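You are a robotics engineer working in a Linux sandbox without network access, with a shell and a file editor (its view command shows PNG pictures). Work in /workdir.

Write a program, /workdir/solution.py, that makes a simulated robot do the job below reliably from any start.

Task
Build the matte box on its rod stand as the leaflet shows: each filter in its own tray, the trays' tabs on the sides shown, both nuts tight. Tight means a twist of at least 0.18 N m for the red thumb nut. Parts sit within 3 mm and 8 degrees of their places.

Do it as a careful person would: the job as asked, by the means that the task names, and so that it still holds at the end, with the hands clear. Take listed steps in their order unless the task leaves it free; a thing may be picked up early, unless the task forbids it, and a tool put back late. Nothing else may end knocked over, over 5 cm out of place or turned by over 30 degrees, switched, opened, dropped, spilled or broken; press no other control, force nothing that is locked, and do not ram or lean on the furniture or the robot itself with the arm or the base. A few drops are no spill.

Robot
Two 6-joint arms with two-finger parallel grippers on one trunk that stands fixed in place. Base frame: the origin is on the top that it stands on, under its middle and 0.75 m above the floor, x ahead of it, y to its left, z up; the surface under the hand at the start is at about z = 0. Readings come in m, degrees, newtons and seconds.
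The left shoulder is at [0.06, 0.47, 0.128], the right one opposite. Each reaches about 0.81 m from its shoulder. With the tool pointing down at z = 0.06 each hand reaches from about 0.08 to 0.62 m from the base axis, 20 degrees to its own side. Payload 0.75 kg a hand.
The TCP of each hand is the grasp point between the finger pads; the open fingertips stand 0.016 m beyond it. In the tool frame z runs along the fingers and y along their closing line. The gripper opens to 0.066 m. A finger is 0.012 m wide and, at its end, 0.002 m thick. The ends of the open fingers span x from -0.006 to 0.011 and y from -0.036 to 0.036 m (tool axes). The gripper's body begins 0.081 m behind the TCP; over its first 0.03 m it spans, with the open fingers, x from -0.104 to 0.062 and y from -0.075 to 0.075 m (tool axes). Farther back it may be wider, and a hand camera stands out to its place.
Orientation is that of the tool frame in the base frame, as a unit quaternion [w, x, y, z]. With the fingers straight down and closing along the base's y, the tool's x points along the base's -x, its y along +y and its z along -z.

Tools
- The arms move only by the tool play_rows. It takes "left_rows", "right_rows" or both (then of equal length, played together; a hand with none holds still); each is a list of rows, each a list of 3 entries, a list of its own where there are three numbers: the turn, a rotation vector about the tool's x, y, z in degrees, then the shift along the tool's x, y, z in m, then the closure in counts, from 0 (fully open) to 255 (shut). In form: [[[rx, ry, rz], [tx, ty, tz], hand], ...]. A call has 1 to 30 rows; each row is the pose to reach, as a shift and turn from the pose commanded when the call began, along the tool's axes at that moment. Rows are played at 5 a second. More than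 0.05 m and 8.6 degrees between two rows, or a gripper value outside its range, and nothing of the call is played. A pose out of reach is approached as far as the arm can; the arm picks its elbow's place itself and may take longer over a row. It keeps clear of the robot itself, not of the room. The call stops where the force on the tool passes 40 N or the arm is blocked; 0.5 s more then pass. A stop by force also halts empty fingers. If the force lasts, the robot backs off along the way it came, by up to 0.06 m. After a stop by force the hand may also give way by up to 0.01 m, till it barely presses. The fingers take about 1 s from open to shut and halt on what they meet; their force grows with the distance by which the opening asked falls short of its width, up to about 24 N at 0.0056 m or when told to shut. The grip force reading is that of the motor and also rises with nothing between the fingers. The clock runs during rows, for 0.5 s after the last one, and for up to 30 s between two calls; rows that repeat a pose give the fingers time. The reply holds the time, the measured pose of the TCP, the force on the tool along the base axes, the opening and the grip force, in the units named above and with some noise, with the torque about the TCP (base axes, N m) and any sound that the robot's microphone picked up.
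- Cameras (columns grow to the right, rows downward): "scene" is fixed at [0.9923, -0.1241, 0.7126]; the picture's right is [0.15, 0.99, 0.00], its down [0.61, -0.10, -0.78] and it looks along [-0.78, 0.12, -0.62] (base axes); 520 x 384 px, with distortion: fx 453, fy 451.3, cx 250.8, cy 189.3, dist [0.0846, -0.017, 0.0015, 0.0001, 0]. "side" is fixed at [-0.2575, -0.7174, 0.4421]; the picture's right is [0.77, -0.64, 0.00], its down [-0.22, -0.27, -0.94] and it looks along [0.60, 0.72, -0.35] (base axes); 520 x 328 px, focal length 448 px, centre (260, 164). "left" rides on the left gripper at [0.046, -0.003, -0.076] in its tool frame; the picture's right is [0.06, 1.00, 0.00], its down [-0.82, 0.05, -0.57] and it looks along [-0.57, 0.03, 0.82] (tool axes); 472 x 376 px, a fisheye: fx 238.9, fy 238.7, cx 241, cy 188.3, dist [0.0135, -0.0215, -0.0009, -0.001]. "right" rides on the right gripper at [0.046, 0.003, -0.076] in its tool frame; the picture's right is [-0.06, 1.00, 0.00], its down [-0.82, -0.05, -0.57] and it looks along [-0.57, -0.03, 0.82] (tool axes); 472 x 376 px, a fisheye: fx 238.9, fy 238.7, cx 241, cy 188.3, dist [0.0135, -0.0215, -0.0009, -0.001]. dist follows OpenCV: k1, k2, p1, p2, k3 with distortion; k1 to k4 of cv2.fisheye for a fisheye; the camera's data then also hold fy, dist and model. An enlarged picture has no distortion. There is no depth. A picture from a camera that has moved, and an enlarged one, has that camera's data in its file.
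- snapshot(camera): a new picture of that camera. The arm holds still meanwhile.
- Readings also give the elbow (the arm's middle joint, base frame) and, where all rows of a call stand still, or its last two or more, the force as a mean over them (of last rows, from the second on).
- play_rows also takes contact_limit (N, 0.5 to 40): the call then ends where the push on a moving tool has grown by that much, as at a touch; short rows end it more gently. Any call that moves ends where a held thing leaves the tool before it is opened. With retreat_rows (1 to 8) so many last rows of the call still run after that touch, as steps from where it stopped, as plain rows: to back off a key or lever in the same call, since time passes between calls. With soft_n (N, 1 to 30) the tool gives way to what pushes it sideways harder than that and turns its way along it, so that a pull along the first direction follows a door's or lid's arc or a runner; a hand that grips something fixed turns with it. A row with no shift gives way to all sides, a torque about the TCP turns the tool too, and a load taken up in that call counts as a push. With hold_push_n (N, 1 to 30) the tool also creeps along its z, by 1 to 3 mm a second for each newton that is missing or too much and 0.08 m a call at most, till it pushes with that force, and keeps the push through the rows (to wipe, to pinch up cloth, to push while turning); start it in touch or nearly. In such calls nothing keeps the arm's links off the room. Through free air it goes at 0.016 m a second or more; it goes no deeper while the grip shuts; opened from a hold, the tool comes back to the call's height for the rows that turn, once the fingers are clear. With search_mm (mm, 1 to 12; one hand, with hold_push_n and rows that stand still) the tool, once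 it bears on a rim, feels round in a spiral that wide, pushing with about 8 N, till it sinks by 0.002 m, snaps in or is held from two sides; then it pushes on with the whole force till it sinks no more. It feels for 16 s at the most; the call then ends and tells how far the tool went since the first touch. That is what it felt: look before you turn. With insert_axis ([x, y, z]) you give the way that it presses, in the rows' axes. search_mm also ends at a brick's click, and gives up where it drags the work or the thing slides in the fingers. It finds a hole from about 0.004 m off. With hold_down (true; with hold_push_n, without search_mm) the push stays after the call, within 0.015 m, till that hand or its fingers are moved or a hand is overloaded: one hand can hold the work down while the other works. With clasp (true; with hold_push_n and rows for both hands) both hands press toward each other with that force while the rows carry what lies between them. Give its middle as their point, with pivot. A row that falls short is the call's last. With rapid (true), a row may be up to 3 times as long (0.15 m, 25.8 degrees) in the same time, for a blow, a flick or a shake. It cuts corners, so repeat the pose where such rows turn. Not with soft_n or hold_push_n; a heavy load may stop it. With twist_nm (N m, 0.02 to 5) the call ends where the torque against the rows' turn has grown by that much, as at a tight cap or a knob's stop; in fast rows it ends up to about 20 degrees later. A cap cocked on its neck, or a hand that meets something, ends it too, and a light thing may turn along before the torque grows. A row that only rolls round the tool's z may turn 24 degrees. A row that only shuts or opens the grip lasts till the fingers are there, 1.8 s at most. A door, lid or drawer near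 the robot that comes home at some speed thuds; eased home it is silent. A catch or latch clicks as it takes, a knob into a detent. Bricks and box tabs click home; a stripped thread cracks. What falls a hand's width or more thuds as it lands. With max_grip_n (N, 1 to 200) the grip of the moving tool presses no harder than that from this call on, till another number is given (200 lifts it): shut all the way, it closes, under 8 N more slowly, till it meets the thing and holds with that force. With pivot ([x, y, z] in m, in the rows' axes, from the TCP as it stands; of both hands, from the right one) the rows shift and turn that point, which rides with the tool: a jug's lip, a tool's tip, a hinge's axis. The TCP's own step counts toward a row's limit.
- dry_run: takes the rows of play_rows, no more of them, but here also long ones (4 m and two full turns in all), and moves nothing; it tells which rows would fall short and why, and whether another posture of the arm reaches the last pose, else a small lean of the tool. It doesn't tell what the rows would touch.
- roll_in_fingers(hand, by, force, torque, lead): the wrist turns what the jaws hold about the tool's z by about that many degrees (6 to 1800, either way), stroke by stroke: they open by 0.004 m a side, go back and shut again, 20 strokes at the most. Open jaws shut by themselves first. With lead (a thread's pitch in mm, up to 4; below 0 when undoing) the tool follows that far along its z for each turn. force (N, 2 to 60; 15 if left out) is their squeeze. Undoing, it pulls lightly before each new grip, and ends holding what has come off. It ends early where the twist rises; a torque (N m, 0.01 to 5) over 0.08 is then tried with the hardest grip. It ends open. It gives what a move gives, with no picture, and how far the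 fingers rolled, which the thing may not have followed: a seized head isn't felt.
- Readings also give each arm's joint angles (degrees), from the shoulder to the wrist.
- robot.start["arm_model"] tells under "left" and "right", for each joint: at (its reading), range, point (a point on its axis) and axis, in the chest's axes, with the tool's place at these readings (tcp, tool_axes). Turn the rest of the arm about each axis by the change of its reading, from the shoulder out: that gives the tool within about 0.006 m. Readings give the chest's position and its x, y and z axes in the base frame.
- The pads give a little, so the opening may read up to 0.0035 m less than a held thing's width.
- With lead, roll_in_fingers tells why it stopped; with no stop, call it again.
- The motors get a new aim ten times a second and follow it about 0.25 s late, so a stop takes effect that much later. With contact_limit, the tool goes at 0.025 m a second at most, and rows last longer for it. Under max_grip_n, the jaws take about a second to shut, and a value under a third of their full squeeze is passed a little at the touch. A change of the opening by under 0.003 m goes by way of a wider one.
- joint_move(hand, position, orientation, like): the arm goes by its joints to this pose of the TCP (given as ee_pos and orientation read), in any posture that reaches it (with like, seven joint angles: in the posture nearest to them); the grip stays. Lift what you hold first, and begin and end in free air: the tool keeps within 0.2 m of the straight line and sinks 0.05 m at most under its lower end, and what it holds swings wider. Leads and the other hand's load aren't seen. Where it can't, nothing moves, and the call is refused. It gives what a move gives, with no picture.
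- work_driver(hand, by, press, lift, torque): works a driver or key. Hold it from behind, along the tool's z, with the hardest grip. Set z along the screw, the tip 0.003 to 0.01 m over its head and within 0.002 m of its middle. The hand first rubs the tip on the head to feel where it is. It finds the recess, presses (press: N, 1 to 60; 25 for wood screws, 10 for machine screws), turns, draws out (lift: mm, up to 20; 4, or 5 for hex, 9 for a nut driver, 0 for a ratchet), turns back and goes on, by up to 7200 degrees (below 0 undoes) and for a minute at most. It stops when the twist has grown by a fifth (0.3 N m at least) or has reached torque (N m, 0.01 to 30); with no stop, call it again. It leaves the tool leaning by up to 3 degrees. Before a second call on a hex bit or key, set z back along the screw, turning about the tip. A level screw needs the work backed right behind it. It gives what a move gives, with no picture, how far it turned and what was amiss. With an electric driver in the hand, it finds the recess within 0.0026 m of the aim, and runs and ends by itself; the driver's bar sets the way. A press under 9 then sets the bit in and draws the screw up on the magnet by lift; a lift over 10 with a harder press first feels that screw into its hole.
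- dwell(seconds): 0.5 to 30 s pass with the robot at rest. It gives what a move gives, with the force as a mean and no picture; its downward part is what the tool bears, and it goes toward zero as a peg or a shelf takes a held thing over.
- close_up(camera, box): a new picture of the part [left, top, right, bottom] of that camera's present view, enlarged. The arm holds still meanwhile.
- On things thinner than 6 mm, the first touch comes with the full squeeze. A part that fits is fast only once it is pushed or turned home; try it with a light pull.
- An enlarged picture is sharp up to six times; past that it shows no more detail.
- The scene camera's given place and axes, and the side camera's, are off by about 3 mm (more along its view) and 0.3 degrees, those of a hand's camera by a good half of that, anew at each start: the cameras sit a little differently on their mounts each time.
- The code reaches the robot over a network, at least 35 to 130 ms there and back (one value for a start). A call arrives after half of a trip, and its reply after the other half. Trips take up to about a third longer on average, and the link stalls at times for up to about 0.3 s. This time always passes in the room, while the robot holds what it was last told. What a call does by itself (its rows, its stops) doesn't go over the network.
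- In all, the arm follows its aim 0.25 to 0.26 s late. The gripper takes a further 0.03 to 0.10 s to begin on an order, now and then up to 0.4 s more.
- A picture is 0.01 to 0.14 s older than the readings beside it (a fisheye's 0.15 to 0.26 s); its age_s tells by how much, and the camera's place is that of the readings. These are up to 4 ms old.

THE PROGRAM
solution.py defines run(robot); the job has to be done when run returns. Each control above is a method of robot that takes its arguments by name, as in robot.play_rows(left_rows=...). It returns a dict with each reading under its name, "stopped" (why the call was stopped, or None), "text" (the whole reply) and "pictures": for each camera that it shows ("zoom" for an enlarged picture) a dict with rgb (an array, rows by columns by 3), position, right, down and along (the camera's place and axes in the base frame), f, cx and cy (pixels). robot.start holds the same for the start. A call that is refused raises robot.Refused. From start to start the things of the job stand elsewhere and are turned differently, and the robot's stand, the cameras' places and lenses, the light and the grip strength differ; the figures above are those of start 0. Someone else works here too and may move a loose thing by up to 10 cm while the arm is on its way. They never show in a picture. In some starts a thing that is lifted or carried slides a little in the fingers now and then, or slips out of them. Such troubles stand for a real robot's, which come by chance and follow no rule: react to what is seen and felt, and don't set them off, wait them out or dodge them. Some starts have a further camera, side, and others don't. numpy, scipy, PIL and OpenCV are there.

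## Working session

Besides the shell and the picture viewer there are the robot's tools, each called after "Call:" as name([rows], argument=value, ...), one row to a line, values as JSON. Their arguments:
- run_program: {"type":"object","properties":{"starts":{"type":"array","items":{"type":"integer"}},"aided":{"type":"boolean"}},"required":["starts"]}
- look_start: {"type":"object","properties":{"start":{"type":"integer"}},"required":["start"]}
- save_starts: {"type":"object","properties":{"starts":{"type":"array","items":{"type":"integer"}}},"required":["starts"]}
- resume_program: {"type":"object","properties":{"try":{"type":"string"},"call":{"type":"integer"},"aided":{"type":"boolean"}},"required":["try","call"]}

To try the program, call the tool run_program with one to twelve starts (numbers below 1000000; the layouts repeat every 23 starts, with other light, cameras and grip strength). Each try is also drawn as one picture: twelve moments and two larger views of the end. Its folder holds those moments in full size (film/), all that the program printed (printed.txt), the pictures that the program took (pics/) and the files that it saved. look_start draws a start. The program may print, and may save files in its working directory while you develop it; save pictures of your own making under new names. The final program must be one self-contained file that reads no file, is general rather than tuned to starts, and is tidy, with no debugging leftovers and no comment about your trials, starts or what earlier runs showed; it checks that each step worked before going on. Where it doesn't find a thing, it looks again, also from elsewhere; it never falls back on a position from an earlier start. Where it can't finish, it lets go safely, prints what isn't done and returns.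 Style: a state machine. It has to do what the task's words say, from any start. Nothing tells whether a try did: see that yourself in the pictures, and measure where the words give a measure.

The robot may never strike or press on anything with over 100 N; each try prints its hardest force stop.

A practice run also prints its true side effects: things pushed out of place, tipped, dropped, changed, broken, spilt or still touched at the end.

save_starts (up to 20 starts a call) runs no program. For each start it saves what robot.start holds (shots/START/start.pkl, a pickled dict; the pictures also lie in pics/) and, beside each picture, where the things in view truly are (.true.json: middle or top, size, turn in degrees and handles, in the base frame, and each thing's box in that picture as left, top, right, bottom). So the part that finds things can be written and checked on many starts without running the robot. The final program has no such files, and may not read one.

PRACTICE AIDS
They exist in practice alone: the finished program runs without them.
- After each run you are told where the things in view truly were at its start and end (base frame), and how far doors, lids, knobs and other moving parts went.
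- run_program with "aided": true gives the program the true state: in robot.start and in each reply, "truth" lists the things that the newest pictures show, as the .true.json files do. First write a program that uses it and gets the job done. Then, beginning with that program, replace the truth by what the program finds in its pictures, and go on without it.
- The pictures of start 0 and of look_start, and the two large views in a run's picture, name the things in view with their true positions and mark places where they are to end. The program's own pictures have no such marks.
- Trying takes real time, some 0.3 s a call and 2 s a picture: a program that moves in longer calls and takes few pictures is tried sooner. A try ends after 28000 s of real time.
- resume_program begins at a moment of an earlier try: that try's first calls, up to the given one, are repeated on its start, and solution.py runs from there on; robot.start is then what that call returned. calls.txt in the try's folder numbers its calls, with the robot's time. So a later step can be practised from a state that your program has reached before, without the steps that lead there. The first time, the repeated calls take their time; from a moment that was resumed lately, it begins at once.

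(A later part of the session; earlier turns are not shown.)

```bash
cd /workdir; cat src/a_geom.py src/b_solid.py src/c_models.py
```

```text
from enum import Enum, auto
from functools import cached_property
from itertools import product

import cv2
import numpy as np
from scipy.sparse.csgraph import dijkstra
from scipy.spatial.transform import Rotation

MM = 1e-3
DEG = np.pi / 180
UP = np.array([0.0, 0.0, 1.0])


# ---------------------------------------------------------------- poses (4 x 4 matrices)

def unit(v):
    v = np.asarray(v, float)
    return v / (np.linalg.norm(v, axis=-1, keepdims=True) + 1e-12)


def pose(rotation=None, position=(0, 0, 0)):
    T = np.eye(4)
    if rotation is not None:
        T[:3, :3] = rotation
    T[:3, 3] = position
    return T


def shift(x=0.0, y=0.0, z=0.0):
    return pose(None, (x, y, z))


def rotvec_matrix(v):
    return cv2.Rodrigues(np.asarray(v, float))[0]


def matrix_rotvec(R):
    return Rotation.from_matrix(R).as_rotvec()


def turn(axis, degrees):
    axis = np.eye(3)["xyz".index(axis)] if isinstance(axis, str) else unit(axis)
    return pose(rotvec_matrix(axis * degrees * DEG))


def inv(T):
    return pose(T[:3, :3].T, -T[:3, :3].T @ T[:3, 3])


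def apply(T, points):
    return np.asarray(points, float) @ T[:3, :3].T + T[:3, 3]


def from_twist(v):
    return pose(rotvec_matrix(v[3:]), v[:3])


def to_twist(T):
    return np.r_[T[:3, 3], matrix_rotvec(T[:3, :3])]


def adjoint(T):
    """Takes twists along the axes of this pose to those of its parent frame."""
    A = np.kron(np.eye(2), T[:3, :3])
    A[:3, 3:] = np.cross(T[:3, 3], T[:3, :3].T).T
    return A


def blend(A, B, s):
    return A @ from_twist(s * to_twist(inv(A) @ B))


def gap(A, B):
    """Distance (m) and angle (degrees) between two poses."""
    v = to_twist(inv(A) @ B)
    return np.linalg.norm(v[:3]), np.linalg.norm(v[3:]) / DEG


def heading(T):
    return np.arctan2(T[1, 0] - T[0, 1], T[0, 0] + T[1, 1]) / DEG


def lean(T):
    return np.arccos(np.clip(T[2, 2], -1, 1)) / DEG


def wrap(degrees):
    return (degrees + 180.0) % 360.0 - 180.0


def around(point, radius):
    return np.asarray(point) + radius * np.vstack([np.eye(3), -np.eye(3)])


def note(*words):
    pass
# ---------------------------------------------------------------- solids

FLAT, CONVEX, ROUND = range(3)


class Piece:
    """A convex solid lofted between two polygons given in mm."""

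    def __init__(self, low, high, bevel=0.0, smooth=False, bore=None, drawn=True):
        n = len(low)
        self.points = np.vstack([low, high]).astype(float) * MM
        self.bevel, self.bore, self.drawn = bevel * MM, bore, drawn
        faces = [list(range(n)), list(range(n, 2 * n))]
        faces += [[i, (i + 1) % n, n + (i + 1) % n, n + i] for i in range(n)]
        normals, offsets = [], []
        for face in faces:
            corners = self.points[face]
            middle = corners.mean(0)
            normal = unit(np.cross(corners - middle, np.roll(corners, -1, 0) - middle).sum(0) * 1e6)
            normal *= np.sign(normal @ (middle - self.points.mean(0)))
            normals.append(normal)
            offsets.append(normal @ middle)
        self.normals, self.offsets = np.array(normals), np.array(offsets)
        self.edges = []
        for i in range(n):
            j = (i + 1) % n
            self.edges += [(i, j, 0, 2 + i, False), (n + i, n + j, 1, 2 + i, False),
                           (j, n + j, 2 + i, 2 + j, smooth)]


def prism(outline, axis, low, high, **options):
    """A polygon drawn out along an axis; its coordinates are the two other axes in order."""
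    return Piece(*(np.insert(np.array(outline, float), "xyz".index(axis), level, axis=1)
                   for level in (low, high)), **options)


def box(x0, x1, y0, y1, z0, z1, **options):
    return prism([(x0, y0), (x1, y0), (x1, y1), (x0, y1)], "z", z0, z1, **options)


def circle(a, b, radius, n=24):
    angle = np.arange(n) * 2 * np.pi / n
    radius = radius * 2 / (1 + np.cos(np.pi / n))
    return np.c_[a + radius * np.cos(angle), b + radius * np.sin(angle)]


def rod(a, b, radius, axis, low, high, n=24, **options):
    return prism(circle(a, b, radius, n), axis, low, high, smooth=True, **options)


def cone(low, high):
    """A piece round the z axis between two circles, each given as (radius, level)."""
    return Piece(*(np.c_[circle(0, 0, radius), np.full(24, level)] for radius, level in (low, high)), smooth=True)


def ring(a, b, radius, axis, level, n=24):
    """The line segments of a circle that is drawn on a face."""
    points = np.insert(circle(a, b, radius, n), "xyz".index(axis), level, axis=1)
    return list(zip(points, np.roll(points, -1, 0)))


def frame(corners):
    """The line segments of a polygon that is drawn on a face."""
    return list(zip(corners, corners[1:] + corners[:1]))


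class Shape:
    """A rigid thing: convex pieces, the edges of their union, and lines drawn on their faces."""

    def __init__(self, pieces, lines=(), crispness=1.0):
        self.pieces, self.lines, self.crispness = pieces, list(lines), crispness
        self.points = np.vstack([p.points for p in pieces])
        self.low, self.high = self.points.min(0), self.points.max(0)
        self.middle = (self.low + self.high) / 2
        self.radius = np.linalg.norm(self.points - self.middle, axis=1).max()
        self.normals = np.vstack([p.normals for p in pieces]).astype(np.float32)
        self.offsets = np.concatenate([p.offsets for p in pieces]).astype(np.float32)
        self.first = np.cumsum([0] + [len(p.offsets) for p in pieces[:-1]])

    @cached_property
    def samples(self):
        """Points along the edges of the pieces."""
        runs = [np.linspace(p.points[i], p.points[j], 2 + int(np.linalg.norm(p.points[i] - p.points[j]) / (9 * MM)))
                for p in self.pieces for i, j, *_ in p.edges]
        points = np.vstack([self.points] + runs)
        return points[np.unique(np.round(points / (2 * MM)), axis=0, return_index=True)[1]]

    def distance(self, points):
        """A lower bound of the points' distance from the solid; below zero inside."""
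        height = np.asarray(points, np.float32) @ self.normals.T - self.offsets
        return np.maximum.reduceat(height, self.first, axis=1).min(1)

    def blocks(self, points, eye):
        """Which of the points the solid hides from the eye."""
        hidden = np.zeros(len(points), bool)
        ray = eye - points
        along = np.clip(((self.middle - points) * ray).sum(1) / (ray * ray).sum(1), 0, 1)
        near = np.linalg.norm(points + along[:, None] * ray - self.middle, axis=1) < self.radius
        if not near.any():
            return hidden
        points, ray = points[near], ray[near]
        height = points.astype(np.float32) @ self.normals.T - self.offsets
        slope = ray.astype(np.float32) @ self.normals.T
        slope[np.abs(slope) < 1e-9] = 1e-9
        t = -height / slope
        enter = np.maximum.reduceat(np.where(slope < 0, t, 0), self.first, axis=1)
        leave = np.minimum.reduceat(np.where(slope > 0, t, 1), self.first, axis=1)
        hit = leave > enter
        for k, piece in enumerate(self.pieces):
            if piece.bore is not None:
                y, z, radius = np.array(piece.bore) * MM
                ends = [points + s[:, k, None] * ray for s in (enter, leave)]
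                hit[:, k] &= np.maximum(*(np.hypot(e[:, 1] - y, e[:, 2] - z) for e in ends)) > radius + 0.3 * MM
        hidden[near] = hit.any(1)
        return hidden

    @cached_property
    def edges(self):
        """Arrays over the edges: ends a and b, face normals n1 and n2, the free side, the bevel and the kind."""
        rows = [row for k, piece in enumerate(self.pieces) if piece.drawn for row in self._edges_of(k, piece)]
        for k, (a, b) in enumerate(self.lines):
            a, b = np.array(a) * MM, np.array(b) * MM
            ways = np.vstack([np.eye(3), -np.eye(3)])
            free = ways[np.argmax(self.distance((a + b) / 2 + 0.3 * MM * ways))]
            rows.append((a, b, free, free, free, 0.0, FLAT, (-1, k, 0, 0.0, 1.0)))
        names = ("a", "b", "n1", "n2", "free", "bevel", "kind", "source")
        return {name: np.array(column) for name, column in zip(names, zip(*rows))}

    def _edges_of(self, index, piece):
        for i, j, f1, f2, smooth in piece.edges:
            a, b, n1, n2 = piece.points[i], piece.points[j], piece.normals[f1], piece.normals[f2]
            count = int(np.clip(np.linalg.norm(b - a) / MM, 1, 120))
            probes = a + ((np.arange(count) + 0.5) / count)[:, None] * (b - a)
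            duals = np.linalg.pinv(np.array([n1, n2])).T
            sides = np.array([duals[0] - duals[1], duals[1] - duals[0], duals[0] + duals[1]])
            filled = np.array([self.distance(probes + 0.05 * MM * side) < 0 for side in sides])
            code = np.where(~filled.any(0), 3, np.where(filled.sum(0) == 2, np.argmin(filled, 0), -1))
            cuts = np.r_[0, np.flatnonzero(np.diff(code)) + 1, count]
            for start, end in zip(cuts[:-1], cuts[1:]):
                if code[start] < 0 or (smooth and code[start] != 3):
                    continue
                convex = code[start] == 3
                s0, s1 = start / count, end / count
                yield (a + s0 * (b - a), a + s1 * (b - a), n1, n2, unit(sides[min(code[start], 2)]),
                       piece.bevel if convex and not smooth else 0.0,
                       ROUND if smooth else CONVEX if convex else FLAT, (index, i, j, s0, s1))


def clearance(a, b, a_in_b, enough):
    """About how far two shapes are apart, up to enough."""
    for one, other, T in ((a, b, a_in_b), (b, a, inv(a_in_b))):
        points = apply(T, one.samples)
        near = ((points > other.low - enough) & (points < other.high + enough)).all(1)
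        if near.any():
            enough = min(enough, float(other.distance(points[near]).min()))
    return enough



# ---------------------------------------------------------------- the kit and the robot, in mm
# A part's frame has its origin under its middle, z up, and x toward the front of the finished matte box.
# The board's frame has its origin in the middle of its top, and x toward the leaflet.

SIDES = (-1, 1)


def rack(length, width, height, wall):
    return Shape([box(s * (width / 2 - wall), s * width / 2, -length / 2, length / 2, 0, height, bevel=0.5) for s in SIDES]
                 + [box(wall - width / 2, width / 2 - wall, s * (length / 2 - wall), s * length / 2, 0, height, bevel=0.5)
                    for s in SIDES])


def finger(s):
    def section(z, x0, x1, inner, outer):
        return [(x0, s * inner, z), (x1, s * inner, z), (x1, s * outer, z), (x0, s * outer, z)]

    tip, waist, root = section(16, -0.7, 9.2, -0.76, 0.3), section(-30, -16.2, 18.3, 3.25, 20.4), section(-60, -31, 22, 5, 27)
    return Shape([Piece(tip, waist), Piece(waist, root, drawn=False), rod(19, -50, 13, "y", s * 5, s * 27, 8, drawn=False),
                  box(-27, 22, s * 5, s * 27, -81, -60, drawn=False)])


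BOARD = Shape([box(-260, 260, -340, 340, -11, -1, bevel=2), box(-255, 255, -335, 335, -1, -0.2)], crispness=0.2)
LEAFLET = Shape([prism([(64.3, 0), (66.5, 0), (199, 264), (197, 265)], "y", -210, 210),
                 prism([(68, 0), (257, 0), (190, 245)], "y", -140, 140, drawn=False)])
TRAY_RACK, FILTER_RACK, FLAG_HOLDER = rack(124, 21.4, 20, 5), rack(112, 15.4, 20, 5), rack(49.6, 21.4, 16, 8)
FLAG_REST = Shape([box(-5, 5, -30, 30, 0, 39, bevel=0.8)])
STAND = Shape([box(-105, 105, -50, 50, 0, 10.7, bevel=2), box(-73, 31.7, -47.8, 47.8, 17.3, 40.1, bevel=2),
               box(-105, -85.6, -44.4, 44.4, 10.7, 39.4, bevel=2)]
              + [rod(-50, s * 28, 3, "z", 40.1, 60, 12) for s in SIDES]
              + [rod(s * 30, 28.6, 7.5, "x", -85.6, 55.3, 16) for s in SIDES])
HOUSING = Shape([box(-49, 8.6, -46, 46, 0, 6, bevel=0.2), box(8.6, 13.3, -62, 62, 0, 106, bore=(0, 59, 40), bevel=0.1),
                 box(13.3, 49, -62, 62, 0, 6, bevel=0.5)]
                + [box(13.3, 49, s * 57, s * 62, 6, 106, bevel=0.7) for s in SIDES]
                + [box(x, x + 2.5, s * 50, s * 57, 6, 106, bevel=0.7) for s in SIDES for x in (24.7, 38.6, 46.5)],
                ring(0, 59, 40, "x", 8.6, 48) + ring(0, 59, 40, "x", 13.3, 48)
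                + ring(-32, -28, 3.7, "z", 6, 12) + ring(-32, 28, 3.7, "z", 6, 12))
TRAY = Shape([box(-5, 5, -56, 56, 0, 5.4, bevel=1), box(-5, 5, 51, 78, 102, 130, bevel=1.3)]
             + [box(-5, 5, s * 51, s * 56, 5.4, 106, bevel=1) for s in SIDES]
             + [box(u * 2.7, u * 5, s * 46.3, s * 51, 5.4, 106, bevel=0.5) for s in SIDES for u in SIDES])
FILTER = Shape([box(-2, 2, -50, 50, 0, 100, bevel=0.4)])
HOOD = Shape([box(-32, -28.3, -56, 56, 0, 100, bevel=0.4),
              Piece([(-28.3, -46, 0), (-28.3, 46, 0), (-28.3, 46, 97.3), (-28.3, -46, 97.3)],
                    [(32, -78, 0), (32, 78, 0), (32, 78, 108), (32, -78, 108)]),
              box(-7.7, 11.4, -22, 22, 97, 122, bevel=1)],
             frame([(-0.45, -16.5, 122), (4.2, -16.5, 122), (4.2, 16.5, 122), (-0.45, 16.5, 122)])
             + frame([(-32, -43.5, 8), (-32, 43.5, 8), (-32, 43.5, 92), (-32, -43.5, 92)]))
FLAG_PLATE = [(-29, -22.5), (-3, -75), (45, -75), (45, 75), (-3, 75), (-29, 22.5)]
FLAG = Shape([box(-45, -29, -20, 20, 17, 40, bevel=1.3), box(-39, -35, -16, 16, 0, 17, bevel=0.5),
              Piece(*([(x, y, z + (x + 29) * 0.32) for x, y in FLAG_PLATE] for z in (22, 24.3)))])
NUT = Shape([cone((10.5, 0), (10.5, 4)), cone((12.3, 4), (13, 4.65)), cone((13, 4.65), (13, 13.35)), cone((13, 13.35), (12.3, 14))],
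            ring(0, 0, 4, "z", 14, 16) + ring(0, 0, 4, "z", 0, 16))

FINGERS = {s: finger(s) for s in SIDES}
HAND = Shape([box(-32, 22, -77, 77, -108, -81), box(22, 63, -16, 16, -104, -79), box(-38, 20, -32, 32, -200, -105),
              box(-108, -38, -28, 28, -148, -103)])
FOREARM = Shape([box(-30, 30, -38, 38, -20, 325)])
UPPER_ARM = Shape([box(-55, 45, -45, 45, -30, 335)])
ARM_BASE = Shape([rod(0, 0, 105, "z", -128, -50, 12), rod(0, 0, 65, "z", -50, 35, 12)])
POLE = Shape([rod(0, 0, 55, "z", 0, 600, 12)])
```

```bash
cd /workdir; cat src/d_vision.py src/e_kin.py
```

```text
# ---------------------------------------------------------------- seeing: solids fitted to pictures

class Link:
    """One rigid step of a chain of frames. With a spread (mm, degrees) a fit may correct it."""

    def __init__(self, T, spread=None):
        self.T = np.array(T)
        self.trust(spread)

    def trust(self, spread, about=np.eye(4)):
        """Takes the present value as the expected one, within this spread along the axes of a frame on it."""
        self.expected = self.T.copy()
        self.weight = None
        if spread is not None:
            spread = np.r_[np.broadcast_to(spread[0], 3) * MM, np.broadcast_to(spread[1], 3) * DEG]
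            root = adjoint(inv(about)) / spread[:, None]
            self.weight = root.T @ root
        return self


def chain_pose(chain):
    T = np.eye(4)
    for link in chain:
        T = T @ link.T
    return T


class Body:
    """A shape at the end of a chain of links. One that is not fitted only hides the others."""

    def __init__(self, shape, chain, fitted=True):
        self.shape, self.chain, self.fitted = shape, list(chain), fitted

    @property
    def T(self):
        return chain_pose(self.chain)


def camera_pose(data):
    u, _, vt = np.linalg.svd(np.c_[data["right"], data["down"], data["along"]])
    return pose(u @ vt, data["position"])


class Picture:
    """An image, its lens, the chain of links that ends at the camera, and the bodies that may show in it."""

    def __init__(self, data, chain, bodies=()):
        self.data, self.rgb = data, np.asarray(data["rgb"])
        self.image = cv2.GaussianBlur(self.rgb.astype(np.float32), (0, 0), 0.8)
        self.size = np.array(self.rgb.shape[1::-1])
        self.focal = np.array([data["f"], data.get("fy") or data["f"]], float)
        self.centre = np.array([data["cx"], data["cy"]], float) - 0.5
        self.model, self.dist = data.get("model"), data.get("dist")
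        self.chain, self.bodies = list(chain), list(bodies)
        self.free, self._maps = np.ones(self.rgb.shape[:2], bool), {}

    @property
    def T(self):
        return chain_pose(self.chain)

    def lens(self, p):
        """Pixels of points given in the camera's frame."""
        if self.model == "fisheye":
            r = np.hypot(p[..., 0], p[..., 1]) + 1e-12
            angle = np.minimum(np.arctan2(r, p[..., 2]), 1.5)
            a2, k = angle * angle, self.dist
            xy = p[..., :2] * (angle * (1 + a2 * (k[0] + a2 * (k[1] + a2 * (k[2] + a2 * k[3])))) / r)[..., None]
        else:
            xy = p[..., :2] / np.maximum(p[..., 2:], 1e-3)
            if self.dist is not None:
                k1, k2, p1, p2, k3 = self.dist
                x, y = xy[..., 0], xy[..., 1]
                r2 = np.minimum(x * x + y * y, 1.5)
                gain = 1 + r2 * (k1 + r2 * (k2 + r2 * k3))
                xy = np.stack([x * gain + 2 * p1 * x * y + p2 * (r2 + 2 * x * x),
                               y * gain + p1 * (r2 + 2 * y * y) + 2 * p2 * x * y], -1)
        return xy * self.focal + self.centre

    def pixels(self, points):
        return self.lens(apply(inv(self.T), points))

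    def rays(self, pixels):
        """Directions in the base frame through these pixels."""
        xy = ((np.asarray(pixels, float).reshape(-1, 1, 2)) - self.centre) / self.focal
        if self.model == "fisheye":
            xy = cv2.fisheye.undistortPoints(xy, np.eye(3), np.asarray(self.dist, float))
        elif self.dist is not None:
            xy = cv2.undistortPoints(xy, np.eye(3), np.asarray(self.dist, float))
        return unit(np.c_[xy.reshape(-1, 2), np.ones(len(xy))]) @ self.T[:3, :3].T

    def inside(self, uv, margin=2):
        ok = ((uv >= margin) & (uv <= self.size - 1 - margin)).all(-1)
        if self.model == "fisheye":
            ok &= np.linalg.norm((uv - self.centre) / self.focal, axis=-1) < 0.97
        return ok

    def hidden(self, points, skip=None):
        """Which of these points (base frame) lie behind one of the bodies."""
        hidden, eye = np.zeros(len(points), bool), self.T[:3, 3]
        for body in self.bodies:
            if body.shape is not skip and not hidden.all():
                back = inv(body.T)
                hidden[~hidden] = body.shape.blocks(apply(back, points[~hidden]), apply(back, eye))
        return hidden

    def orientation_maps(self, tolerance):
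        """For eight directions, how clear an edge across that direction lies within the tolerance (px)."""
        if tolerance not in self._maps:
            soft = cv2.GaussianBlur(self.image, (0, 0), 0.7)
            gx, gy = (cv2.Sobel(soft, cv2.CV_32F, dx, 1 - dx, scale=1 / 8) for dx in (1, 0))
            xx, yy, xy = (gx * gx).mean(2), (gy * gy).mean(2), (gx * gy).mean(2)
            strength = np.sqrt(np.hypot(xx - yy, 2 * xy))
            strength = strength ** 2 / (strength ** 2 + 3.0 ** 2)
            angle = 0.5 * np.arctan2(2 * xy, xx - yy)
            disc = cv2.getStructuringElement(cv2.MORPH_ELLIPSE, (2 * (tolerance // 2) + 1,) * 2)
            maps = []
            for k in range(8):
                response = cv2.dilate(strength * np.cos(angle - k * np.pi / 8) ** 16, disc)
                maps.append(cv2.GaussianBlur(response, (0, 0), tolerance / 2.5))
            maps = np.array(maps)
            self._maps[tolerance] = maps - 0.7 * maps.mean(0)
        return self._maps[tolerance]


class Marks:
    """Points on the edges of one body that a picture should show."""

    def __init__(self, picture, body, spacing, margin=2):
        self.picture, self.body = picture, body
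        e = body.shape.edges
        to_camera = inv(picture.T) @ body.T
        eye = inv(to_camera)[:3, 3]
        view = unit(eye - (e["a"] + e["b"]) / 2)
        face1, face2 = (e["n1"] * view).sum(1), (e["n2"] * view).sum(1)
        outline = (face1 * face2 < 0) & (e["kind"] != FLAT)
        shown = np.where(e["kind"] == ROUND, outline, (e["kind"] == FLAT) | (np.maximum(face1, face2) > 0))
        depth = np.maximum(np.linalg.norm(eye - (e["a"] + e["b"]) / 2, axis=1), 0.05)
        length = np.linalg.norm(np.cross(e["b"] - e["a"], view), axis=1) / depth * picture.focal[0]
        total = np.floor(np.cumsum(np.where(shown, np.minimum(length / spacing, 200), 0)) + 0.5).astype(int)
        counts = np.diff(np.r_[0, total])
        index = np.repeat(np.arange(len(counts)), counts)
        part = (np.arange(len(index)) - np.repeat(total - counts, counts) + 0.5) / counts[index]
        points = e["a"][index] + part[:, None] * (e["b"] - e["a"])[index]
        seen = apply(to_camera, points)
        keep = picture.inside(picture.lens(seen), margin) & (seen[:, 2] > 0.02)
        probes = apply(body.T, points[keep] + 0.15 * MM * e["free"][index[keep]])
        keep[keep] = ~picture.hidden(probes, None if body.shape is BOARD else BOARD)
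        index, points = index[keep], points[keep]
        self.index, self.part, self.outline = index, part[keep], outline[index]
        self.weights = np.where(self.outline, 1.0, 0.4)
        self.shares = body.shape.crispness * self.weights / np.hypot(1, counts[index] * spacing / 150)
        self.tangents = unit(e["b"] - e["a"])[index]
        self.outward = unit(np.cross(self.tangents, eye - points))
        self.outward *= np.where((self.outward * e["free"][index]).sum(1) < 0, -1, 1)[:, None]
        rounded = np.where(self.outline[:, None], self.outward, e["free"][index])
        self.points = points + e["bevel"][index, None] * (rounded - (e["n1"] + e["n2"])[index])

    def __len__(self):
        return len(self.points)

    def project(self, T=None):
        """Pixels of the marks and the edges' normals there, pointing out of the body."""
        T = inv(self.picture.T) @ (self.body.T if T is None else T)
        uv = self.picture.lens(apply(T, self.points))
        along = unit(self.picture.lens(apply(T, self.points + 0.2 * MM * self.tangents)) - uv)
        out = self.picture.lens(apply(T, self.points + 0.2 * MM * self.outward)) - uv
        normal = along[:, ::-1] * (1, -1)
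        return uv, normal * np.where((normal * out).sum(1) < 0, -1, 1)[:, None]

    def scan(self, reach):
        """Reads the picture across each mark and keeps the clearness and the place of the steps found."""
        self.origin, self.normal = self.project()
        steps = np.arange(-reach - 2, reach + 3, dtype=np.float32)
        line = self.origin[:, None] + steps[None, :, None] * self.normal[:, None]
        along = self.normal[:, None, ::-1] * (1, -1)
        profile = sum(cv2.remap(self.picture.image, (line + s * along).astype(np.float32), None, cv2.INTER_LINEAR,
                                borderMode=cv2.BORDER_REPLICATE) for s in (-3, -1, 1, 3)) / 4
        slope = np.sqrt((((profile[:, 2:] - profile[:, :-2]) / 2) ** 2).mean(2))
        left, mid, right = slope[:, :-2], slope[:, 1:-1], slope[:, 2:]
        peak = (mid >= left) & (mid > right) & (mid > 1.0) & self.picture.inside(line[:, 2:-2], 1)
        self.places = steps[2:-2] + np.where(peak, 0.5 * (left - right) / np.minimum(left - 2 * mid + right, -1e-6), 0)
        self.clearness = np.where(peak, mid ** 2 / (mid ** 2 + 3.5 ** 2) * (1 + mid / 40), 0)

    def match(self, width):
        """For each mark, how far (px) the likely step lies from its present place, and how sure that is."""
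        uv = self.picture.pixels(apply(self.body.T, self.points))
        offsets = self.places - ((uv - self.origin) * self.normal).sum(1)[:, None]
        odds = self.clearness * np.exp(-0.5 * (offsets / width) ** 2)
        best = odds.argmax(1)[:, None]
        top = np.take_along_axis(odds, best, 1)[:, 0]
        return np.take_along_axis(offsets, best, 1)[:, 0], top / (odds.sum(1) + 0.15)

    def jacobian(self, columns, size):
        """How each mark moves along its normal (px) with the twists of the links."""
        camera = self.picture.T
        points = apply(self.body.T, self.points)
        seen = apply(inv(camera), points)
        uv = self.picture.lens(seen)
        slope = np.stack([((self.picture.lens(seen + 1e-6 * axis) - uv) * self.normal).sum(1) for axis in np.eye(3)], 1)
        slope = slope @ camera[:3, :3].T / 1e-6
        J = np.zeros((len(points), size))
        for chain, sign in ((self.body.chain, 1), (self.picture.chain, -1)):
            T = np.eye(4)
            for link in chain:
                T = T @ link.T
                if link in columns:
                    k = columns[link]
                    J[:, k:k + 3] += sign * slope @ T[:3, :3]
                    J[:, k + 3:k + 6] += sign * np.cross(points - T[:3, 3], slope) @ T[:3, :3]
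        return J


def marks_of(pictures, spacing, margin=2):
    found = [Marks(p, body, spacing, margin) for p in pictures for body in p.bodies if body.fitted]
    return [m for m in found if len(m)]


class Fit:
    """Corrects the free links so that the bodies' edges lie on the steps in the pictures."""

    def __init__(self, pictures, widths=(6, 3, 1.5, 1), spacing=8):
        links = [link for p in pictures for chain in [p.chain] + [b.chain for b in p.bodies if b.fitted]
                 for link in chain if link.weight is not None]
        self.columns = {link: 6 * k for k, link in enumerate(dict.fromkeys(links))}
        for width in widths:
            self.marks = marks_of(pictures, spacing)
            for m in self.marks:
                m.scan(int(3 * width) + 1)
            for narrowing in (1.0, 0.85, 0.7):
                self.step(max(width * narrowing, 0.9))

    def step(self, width):
        size = 6 * len(self.columns)
        H, g = np.zeros((size, size)), np.zeros(size)
        for link, k in self.columns.items():
            H[k:k + 6, k:k + 6] = link.weight
            g[k:k + 6] = link.weight @ to_twist(inv(link.T) @ link.expected)
        for m in self.marks:
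            offset, sure = m.match(width)
            J = m.jacobian(self.columns, size)
            w = sure * m.shares / (1.0 + 0.5 * width) ** 2
            H += J.T @ (w[:, None] * J)
            g += J.T @ (w * offset)
        self.covariance = np.linalg.inv(H)
        delta = self.covariance @ g
        for link, k in self.columns.items():
            link.T = link.T @ from_twist(delta[k:k + 6])

    def marks_beyond(self, link):
        return [m for m in self.marks if link is None or link in m.body.chain]

    def support(self, link=None, width=1.2):
        """The share of the outlines that lies on a step, and the number of marks that this rests on."""
        hits = [(np.abs(offset) < width)[m.outline] & (sure > 0.25)[m.outline]
                for m in self.marks_beyond(link) for offset, sure in [m.match(width)]]
        hits = np.concatenate(hits) if hits else np.zeros(0)
        return hits.sum() / max(len(hits), 1), len(hits)

    def merit(self, link=None, width=1.0):
        """How well the marks, or those of the bodies beyond a link, lie on steps: from 0 to 1."""
        hits, total = 0.0, 3.0
        for m in self.marks_beyond(link):
            offset, sure = m.match(width)
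            hits += (np.minimum(2 * sure, 1) * np.exp(-0.5 * (offset / (0.9 * width)) ** 2)) @ m.shares
            total += m.shares.sum()
        return hits / total

    def doubts(self, link):
        """Twists of 1 mm along which the link is least well known."""
        k = self.columns[link]
        covariance = self.covariance[k:k + 6, k:k + 6]
        ways = np.linalg.eigh(covariance[:3, :3])[1].T[::-1]
        return [covariance[:, :3] @ way / (way @ covariance[:3, :3] @ way) * MM for way in ways]

    def spread(self, link):
        """The standard deviations of a link's twist (mm, degrees)."""
        k = self.columns[link]
        return np.sqrt(np.diag(self.covariance)[k:k + 6]) / np.r_[[MM] * 3, [DEG] * 3]


def best_fit(pictures, link, starts, widths, spacing, shakes=(), enough=1.0):
    """Fits from several poses of a link, then from poses so many mm off the best, and keeps the best."""
    links = [link for p in pictures for chain in [p.chain] + [b.chain for b in p.bodies] for link in chain
             if link.weight is not None]
    judged = None if any(link in p.chain for p in pictures) else link
    best = (-1.0, None, [link.T for link in links])

    def attempt(T, values, widths):
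        for other, value in zip(links, values):
            other.T = value
        link.T = T
        fit = Fit(pictures, widths, spacing)
        return max(best, (fit.merit(judged, widths[-1] ** 0.5), fit, [link.T for link in links]), key=lambda result: result[0])

    first = best[2]
    for T in starts:
        best = attempt(T, first, widths) if best[0] < enough else best
    for size, k, sign in product(shakes, (0, 1), SIDES):
        if best[0] < enough and link in best[1].columns:
            T = best[2][links.index(link)]
            best = attempt(T @ from_twist(sign * size * best[1].doubts(link)[k]), best[2], widths[-3:])
    for other, value in zip(links, best[2]):
        other.T = value
    return best[1]


def direction_bins(normal):
    return np.round(np.arctan2(normal[..., 1], normal[..., 0]) / (np.pi / 8)).astype(int) % 8


def aim_camera(picture, link, degrees, rolls=(0,), tolerance=4):
    """Turns a link about its camera so that the bodies beyond that link fall on the picture's edges."""
    reach = int(picture.focal[0] * degrees * DEG) + 1
    marks = [m for m in marks_of([picture], 9, -reach // 2) if link not in m.body.chain]
    if not marks:
        return 0.0
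    points = np.vstack([apply(inv(picture.T) @ m.body.T, m.points) for m in marks])
    bins = direction_bins(np.vstack([m.project()[1] for m in marks]))
    weights = np.concatenate([m.weights for m in marks])
    maps = picture.orientation_maps(tolerance)
    view = unit(unit(points).mean(0))
    across = unit(np.cross(view, (1, 0, 0)))
    axes = np.array([across, np.cross(view, across), view])
    step = 0.75 * tolerance / picture.focal[0] * (view[2] if picture.model is None else 1.0)
    grid = np.arange(-int(degrees * DEG / step), int(degrees * DEG / step) + 1) * step
    best = (-np.inf, None)
    for roll in rolls:
        turns = np.stack(np.meshgrid(grid, grid, [roll * DEG]), -1).reshape(-1, 3)
        rolled = points @ rotvec_matrix(view * roll * DEG).T
        uv = picture.lens(rolled)
        flow = np.array([(picture.lens(rolled + 1e-4 * np.cross(a, rolled)) - uv) / 1e-4 for a in axes[:2]])
        moved = (uv + np.tensordot(turns[:, :2], flow, 1) + 0.5).astype(np.int32)
        u, v = moved[..., 0], moved[..., 1]
        ok = (u >= 0) & (v >= 0) & (u < picture.size[0]) & (v < picture.size[1])
        scores = (maps[bins, v * ok, u * ok] * ok) @ weights / weights.sum()
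        if scores.max() > best[0]:
            best = (scores.max(), turns[scores.argmax()])
    swing = rotvec_matrix(best[1][:2] @ axes[:2]) @ rotvec_matrix(view * best[1][2])
    after = chain_pose(picture.chain[picture.chain.index(link) + 1:])
    link.T = link.T @ after @ pose(swing.T) @ inv(after)
    return best[0]


def search(pictures, link, poses, tile, step, tolerance):
    """Slides the bodies beyond a link over a square tile round each pose; gives (score, pose), the best first."""
    ticks = np.arange(-int(tile / 2 / step), int(tile / 2 / step) + 1) * step
    grid = np.array(list(product(ticks, ticks)))
    maps = [(p.orientation_maps(tolerance) - 0.08) * p.free for p in pictures]
    found = []
    for link.T in poses:
        total, count = np.zeros(len(grid)), 10.0
        for picture, scores in zip(pictures, maps):
            for body in picture.bodies:
                m = Marks(picture, body, 1.5 * tolerance) if body.fitted and link in body.chain else ()
                if len(m):
                    uv, normal = m.project()
                    flow = np.array([picture.pixels(apply(body.T, m.points) + MM * way) - uv for way in np.eye(3)[:2]]) / MM
                    moved = np.clip(uv + np.tensordot(grid, flow, 1) + 0.5, 0, picture.size - 1).astype(np.int32)
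                    total += scores[direction_bins(normal), moved[..., 1], moved[..., 0]] @ m.weights
                    count += m.weights.sum()
        found.append((total.max() / np.sqrt(count), shift(*grid[total.argmax()]) @ link.T))
    return sorted(found, key=lambda item: -item[0])


def distinct(found, distance, degrees, most):
    """The best poses that differ from one another."""
    poses = []
    for _, T in found:
        if all(apart > distance or angle > degrees for apart, angle in (gap(T, other) for other in poses)):
            poses.append(T)
        if len(poses) == most:
            break
    return poses
# ---------------------------------------------------------------- the arms' geometry

def rot_y(a):
    return np.array([[np.cos(a), 0, np.sin(a)], [0, 1, 0], [-np.sin(a), 0, np.cos(a)]])


def rot_z(a):
    return np.array([[np.cos(a), -np.sin(a), 0], [np.sin(a), np.cos(a), 0], [0, 0, 1]])


class Kinematics:
    """Six joints (radians): waist, shoulder, elbow, forearm roll, wrist pitch, wrist roll."""

    MOVING = [0, 1, 3, 4, 5, 6]

    def __init__(self, model, chest):
        points = np.array(model["point"]) + chest
        self.shoulder, elbow, wrist = points[1], points[3], points[5]
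        self.upper = np.linalg.norm(elbow - self.shoulder)
        self.fore = np.linalg.norm(wrist - elbow)
        self.hand = np.linalg.norm(np.array(model["tcp"]) + chest - wrist)
        side = np.sign(model["axis"][0][2])
        self.signs = np.array([side, 1, 1, side, 1, side])
        self.limits = np.sort(np.array(model["range"])[self.MOVING] * self.signs[:, None], axis=1) * DEG
        at = self.from_reading(model["at"])
        out = (elbow - self.shoulder) @ rot_z(at[0])
        self.crank = np.arctan2(out[0], out[2]) - at[1]

    def from_reading(self, angles):
        return np.array(angles, float)[self.MOVING] * self.signs * DEG

    def frames(self, q):
        """The elbow, the wrist, the joints' axes and the tool's pose."""
        waist = rot_z(q[0])
        forearm = waist @ rot_y(q[1] + q[2])
        rolled = forearm @ rot_z(q[3])
        R = rolled @ rot_y(q[4]) @ rot_z(q[5])
        elbow = self.shoulder + self.upper * (waist @ rot_y(q[1] + self.crank))[:, 2]
        wrist = elbow + self.fore * forearm[:, 2]
        axes = np.array([UP, waist[:, 1], waist[:, 1], forearm[:, 2], rolled[:, 1], R[:, 2]])
        return elbow, wrist, axes, pose(R, wrist + self.hand * R[:, 2])

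    def forward(self, q):
        return self.frames(q)[3]

    def jacobian(self, q):
        """The tool's shift and turn (base axes) for a turn of each joint."""
        elbow, wrist, axes, T = self.frames(q)
        centres = np.array([self.shoulder, self.shoulder, elbow, wrist, wrist, wrist])
        return np.vstack([np.cross(axes, T[:3, 3] - centres).T, axes.T])

    def inverse(self, T, near=None):
        """The joints for a pose, whatever their limits, or None where the arm is too short."""
        x, y, z = T[:3, 3] - self.hand * T[:3, 2] - self.shoulder
        reach2 = x * x + y * y + z * z
        bend = (reach2 - self.upper ** 2 - self.fore ** 2) / (2 * self.upper * self.fore)
        if abs(bend) > 1:
            return None
        bend = np.arccos(bend)
        upper = np.arctan2(np.hypot(x, y), z) - np.arctan2(self.fore * np.sin(bend), self.upper + self.fore * np.cos(bend))
        waist = np.arctan2(y, x)
        W = (rot_z(waist) @ rot_y(upper + bend)).T @ T[:3, :3]
        q = np.array([waist, upper - self.crank, bend + self.crank, np.arctan2(W[1, 2], W[0, 2]),
                      np.arccos(np.clip(W[2, 2], -1, 1)), np.arctan2(W[2, 1], -W[2, 0])])
        if near is not None:
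            q = near + wrap((q - near) / DEG) * DEG
        return q

    def ease(self, q):
        """How far (degrees) a posture is from the joints' limits, the stretched arm and the straight wrist."""
        if q is None:
            return -90.0
        room = np.r_[q - self.limits[:, 0], self.limits[:, 1] - q, (q[2] - self.crank - 14 * DEG) / 2, q[4] - 15 * DEG]
        return room.min() / DEG
```

```bash
cd /workdir; cat src/f_arm.py
```

```text
# ---------------------------------------------------------------- the arms: where they truly are, and moving them

OPEN = 0.066
FRICTION = np.array([0.22, 0.56, 0.48, 0.25, 0.15, 0.17]) * DEG
JOINT_SPREAD = np.array([2.5, 1.0, 1.5, 4.0, 3.0, 3.0]) * DEG
UNITS = np.r_[[MM] * 3, [DEG] * 3]


def pose_error(A, B):
    """The shift and the turn, along the axes of their common frame, that take pose A to pose B."""
    return np.r_[B[:3, 3] - A[:3, 3], matrix_rotvec(B[:3, :3] @ A[:3, :3].T)]


def displaced(T, error):
    return pose(rotvec_matrix(error[3:]) @ T[:3, :3], T[:3, 3] + error[:3])


def read_pose(reply, name):
    w, x, y, z = reply[name + "_orientation"]
    return pose(Rotation.from_quat([x, y, z, w]).as_matrix(), reply[name + "_ee_pos"])


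class Arm:
    """One arm. Postures are joint angles as read; poses are true ones, in the board's frame."""

    def __init__(self, name, start):
        self.name = name
        self.kin = Kinematics(start["arm_model"][name], np.array(start["chest position"]))
        self.base, self.offsets = np.eye(4), np.zeros(6)
        self.doubt = np.diag(np.r_[[0.0] * 6, JOINT_SPREAD ** 2])
        self.fixes, self.last_fix = [], None
        self.aim, self.bias, self.count, self.adrift = None, np.zeros(6), 0, True
        self.lens = start["pictures"][name]
        self.q = None
        self.update(start)
        self.home = self.q
        self.given_mount = inv(self.kin.forward(self.q)) @ camera_pose(self.lens)
        self.mount = Link(self.given_mount)

    def update(self, reply):
        self.width, self.squeeze = reply[self.name + "_width"], reply[self.name + "_grip_force"]
        self.read(self.kin.from_reading(reply[self.name + "_joint angles"]), read_pose(reply, self.name), 0.04)

    def read(self, q, T, trust):
        """Takes the posture that agrees best with the angles and the pose as read."""
        scale = np.r_[[0.12] * 3, [0.07] * 3] * UNITS
        J, error = self.kin.jacobian(q) / scale[:, None], pose_error(self.kin.forward(q), T) / scale
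        self.now = q + np.linalg.solve(J.T @ J + np.eye(6) / (trust * DEG) ** 2, J.T @ error)
        if self.q is None or np.abs(pose_error(self.kin.forward(self.q), T) / scale).max() > 3.3:
            self.renew()

    def renew(self):
        """Begins a new estimate of the tool's pose from the readings."""
        self.q = self.now
        T, J = self.pose_at(self.q), self.sensitivity(self.q)
        kept = self.nearness(T) ** 2
        variance = np.diag(J @ self.doubt @ J.T) / UNITS ** 2 + np.r_[[2.0] * 3, [0.4] * 3] ** 2
        spread = np.sqrt((1 - kept) * variance + kept * (self.last_fix[2] ** 2 if kept else 0))
        self.spread = spread[:3].max() + 0.6, spread[3:].max() + 0.15
        self.tool = Link(T, self.spread)

    @property
    def T(self):
        return self.pose_at(self.now)

    @property
    def chain(self):
        return [self.tool]

    def model(self, q):
        return self.base @ self.kin.forward(q + self.offsets)

    def sensitivity(self, q):
        """How the tool's pose changes with the base's pose and with the joints' offsets."""
        J = np.hstack([np.eye(6), np.kron(np.eye(2), self.base[:3, :3]) @ self.kin.jacobian(q + self.offsets)])
        J[:3, 3:6] = np.cross(np.eye(3), self.model(q)[:3, 3] - self.base[:3, 3]).T
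        return J

    def nearness(self, T):
        """How much of what the last picture showed of the model's error holds at this pose."""
        if self.last_fix is None:
            return 0.0
        distance, angle = gap(self.last_fix[1], T)
        return np.exp(-0.5 * ((distance / 0.12) ** 2 + (angle / 30) ** 2))

    def local_error(self, T):
        if self.last_fix is None:
            return np.zeros(6)
        q, seen, _ = self.last_fix
        return self.nearness(T) * pose_error(self.model(q), seen)

    def pose_at(self, q):
        T = self.model(q)
        return displaced(T, self.local_error(T))

    def posture_for(self, T, exact=True):
        """The posture that brings the tool to a pose, or None."""
        q = self.kin.inverse(inv(self.base) @ (displaced(T, -self.local_error(T)) if exact else T))
        return None if q is None else wrap((q - self.offsets) / DEG) * DEG

    def parts(self, q, width):
        """The arm's solids and their poses in a posture."""
        elbow, wrist, axes, T = self.kin.frames(q + self.offsets)
        T = self.base @ T
        solids = [(FINGERS[s], T @ shift(0, s * width / 2, 0)) for s in SIDES] + [(HAND, T)]
        for shape, a, b in ((FOREARM, elbow, wrist), (UPPER_ARM, self.kin.shoulder, elbow)):
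            along = unit(b - a)
            solids.append((shape, self.base @ pose(np.c_[np.cross(axes[1], along), axes[1], along], a)))
        return solids

    def sag(self, q):
        """By how much the joints hang below their aims."""
        elbow, wrist, axes, T = self.kin.frames(q)
        out = np.cross(axes[1], UP)
        hand = T[:3, 3] - 0.1 * T[:3, 2]
        return np.array([0, SAG[0] * ((elbow - self.kin.shoulder) @ out) + SAG[1] * ((hand - self.kin.shoulder) @ out),
                         SAG[2] * ((hand - elbow) @ out), 0, 0, 0]) * DEG


SAG = (1.0, 2.0, 1.8)


def calibrate(arms):
    """Fits the robot's place on the board and the joints' offsets to all poses that pictures have shown."""
    for scale in (300, 60, 20, 20):
        base = arms[0].base
        H = np.diag(np.r_[np.array([300, 300, 1.5, 0.15, 0.15, 60]) * UNITS, JOINT_SPREAD, JOINT_SPREAD] ** -2.0)
        level = pose_error(base, shift(*base[:2, 3], TABLE) @ turn("z", heading(base)))
        g = H @ np.r_[level, -arms[0].offsets, -arms[1].offsets]
        for k, arm in enumerate(arms):
            columns = np.r_[0:6, 6 * k + 6:6 * k + 12]
            J = np.hstack([np.zeros((3, 6)), arm.kin.jacobian(arm.home + arm.offsets)[:3]])
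            error = (arm.kin.forward(arm.home) - arm.kin.forward(arm.home + arm.offsets))[:3, 3]
            terms = [(J, error, np.eye(3) / (7 * MM) ** 2)]
            terms += [(arm.sensitivity(q), pose_error(arm.model(q), T), weight) for q, T, weight in arm.fixes]
            for J, error, weight in terms:
                weight = weight / (1 + error @ weight @ error / scale)
                H[np.ix_(columns, columns)] += J.T @ weight @ J
                g[columns] += J.T @ weight @ error
        covariance = np.linalg.inv(H)
        step = covariance @ g
        for k, arm in enumerate(arms):
            columns = np.r_[0:6, 6 * k + 6:6 * k + 12]
            arm.base, arm.offsets = displaced(base, step[:6]), arm.offsets + step[columns[6:]]
            arm.doubt = covariance[np.ix_(columns, columns)]


TABLE = -11 * MM


class Driver:
    """Plays joint paths as rows, with the joints' sag and friction made up for."""

    def __init__(self, robot):
        self.robot = robot
        self.arms = self.left, self.right = Arm("left", robot.start), Arm("right", robot.start)
        self.reply = robot.start

    def call(self, tool, **arguments):
        reply = getattr(self.robot, tool)(**arguments)
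        if "left_width" in reply:
            self.reply = reply
            for arm in self.arms:
                arm.update(reply)
        return reply

    def anchor(self, arm):
        """Makes the commanded pose a known one. The hand has to be in free air."""
        arm.aim = np.clip(arm.now - arm.sag(arm.now), *arm.kin.limits.T)
        T = arm.kin.forward(arm.aim)
        x, y, z, w = Rotation.from_matrix(T[:3, :3]).as_quat()
        self.call("joint_move", hand=arm.name, position=T[:3, 3].tolist(), orientation=[w, x, y, z])
        arm.bias = np.zeros(6)
        arm.adrift = False

    def play(self, arm, aims, counts=None, **options):
        """Sends these aims; tells whether all were played."""
        counts = [arm.count] * len(aims) if counts is None else counts
        poses, closures, last = [], [], arm.aim
        for aim, count in zip(aims, counts):
            distance, angle = gap(arm.kin.forward(last), arm.kin.forward(aim))
            n = 1 + int(max(distance / 0.042, angle / 7.5))
            poses += [last + (aim - last) * k / n for k in range(1, n + 1)]
            closures += [int(count)] * n
            last = aim
        for first in range(0, len(poses), 30):
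            back = inv(arm.kin.forward(arm.aim))
            twists = [to_twist(back @ arm.kin.forward(q)) for q in poses[first:first + 30]]
            rows = [[(v[3:] / DEG).tolist(), v[:3].tolist(), c] for v, c in zip(twists, closures[first:first + 30])]
            reply = self.call("play_rows", **{arm.name + "_rows": rows}, **options)
            arm.aim, arm.count = poses[first + len(rows) - 1], rows[-1][2]
            if reply["stopped"]:
                arm.aim, arm.adrift = arm.now - arm.sag(arm.now), True
                return False
        return True

    def follow(self, arm, path, exact=False, rest=True, **options):
        """Moves along a list of postures. With rest, the joints are left without strain at its end."""
        lead, at, aims = np.zeros(6), arm.now.copy(), []
        for q in path:
            moves = np.abs(q - at) > 0.03 * DEG
            lead = np.where(moves, np.sign(q - at) * FRICTION, lead)
            at = np.where(moves, q, at)
            aims.append(q - arm.sag(q) + arm.bias + lead)
        aims += [aims[-1]] * 2 + [aims[-1] - lead] * rest
        aims = np.clip(aims, *arm.kin.limits.T)
        if exact:
            options["soft_n"] = 30
        return self.play(arm, list(aims), **options)

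    def run_up(self, arm, T, way, back):
        """A path that ends in a straight line to a pose, with each joint turning the given way."""
        line = [arm.posture_for(shift(*(back * k / 3)) @ T) for k in (3, 2, 1, 0)]
        if any(q is None for q in line):
            return None
        return [line[0] - way * 0.5 * DEG] * 2 + line[:1] + line

    def correct(self, arm, error):
        """Shifts all later aims by what makes up for this error of the tool's pose."""
        J = arm.sensitivity(arm.now)[:, 6:] / UNITS[:, None]
        arm.bias += np.linalg.solve(J.T @ J + np.eye(6) / (4 * DEG) ** 2, J.T @ (error / UNITS))
        arm.bias = np.clip(arm.bias, -1.5 * DEG, 1.5 * DEG)

    def grip(self, arm, width, **options):
        count = int(round(255 * (1 - np.clip(width / OPEN, 0, 1))))
        if count != arm.count:
            if arm.aim is None:
                self.anchor(arm)
            self.play(arm, [arm.aim] * 3, [count] * 3, **options)
```

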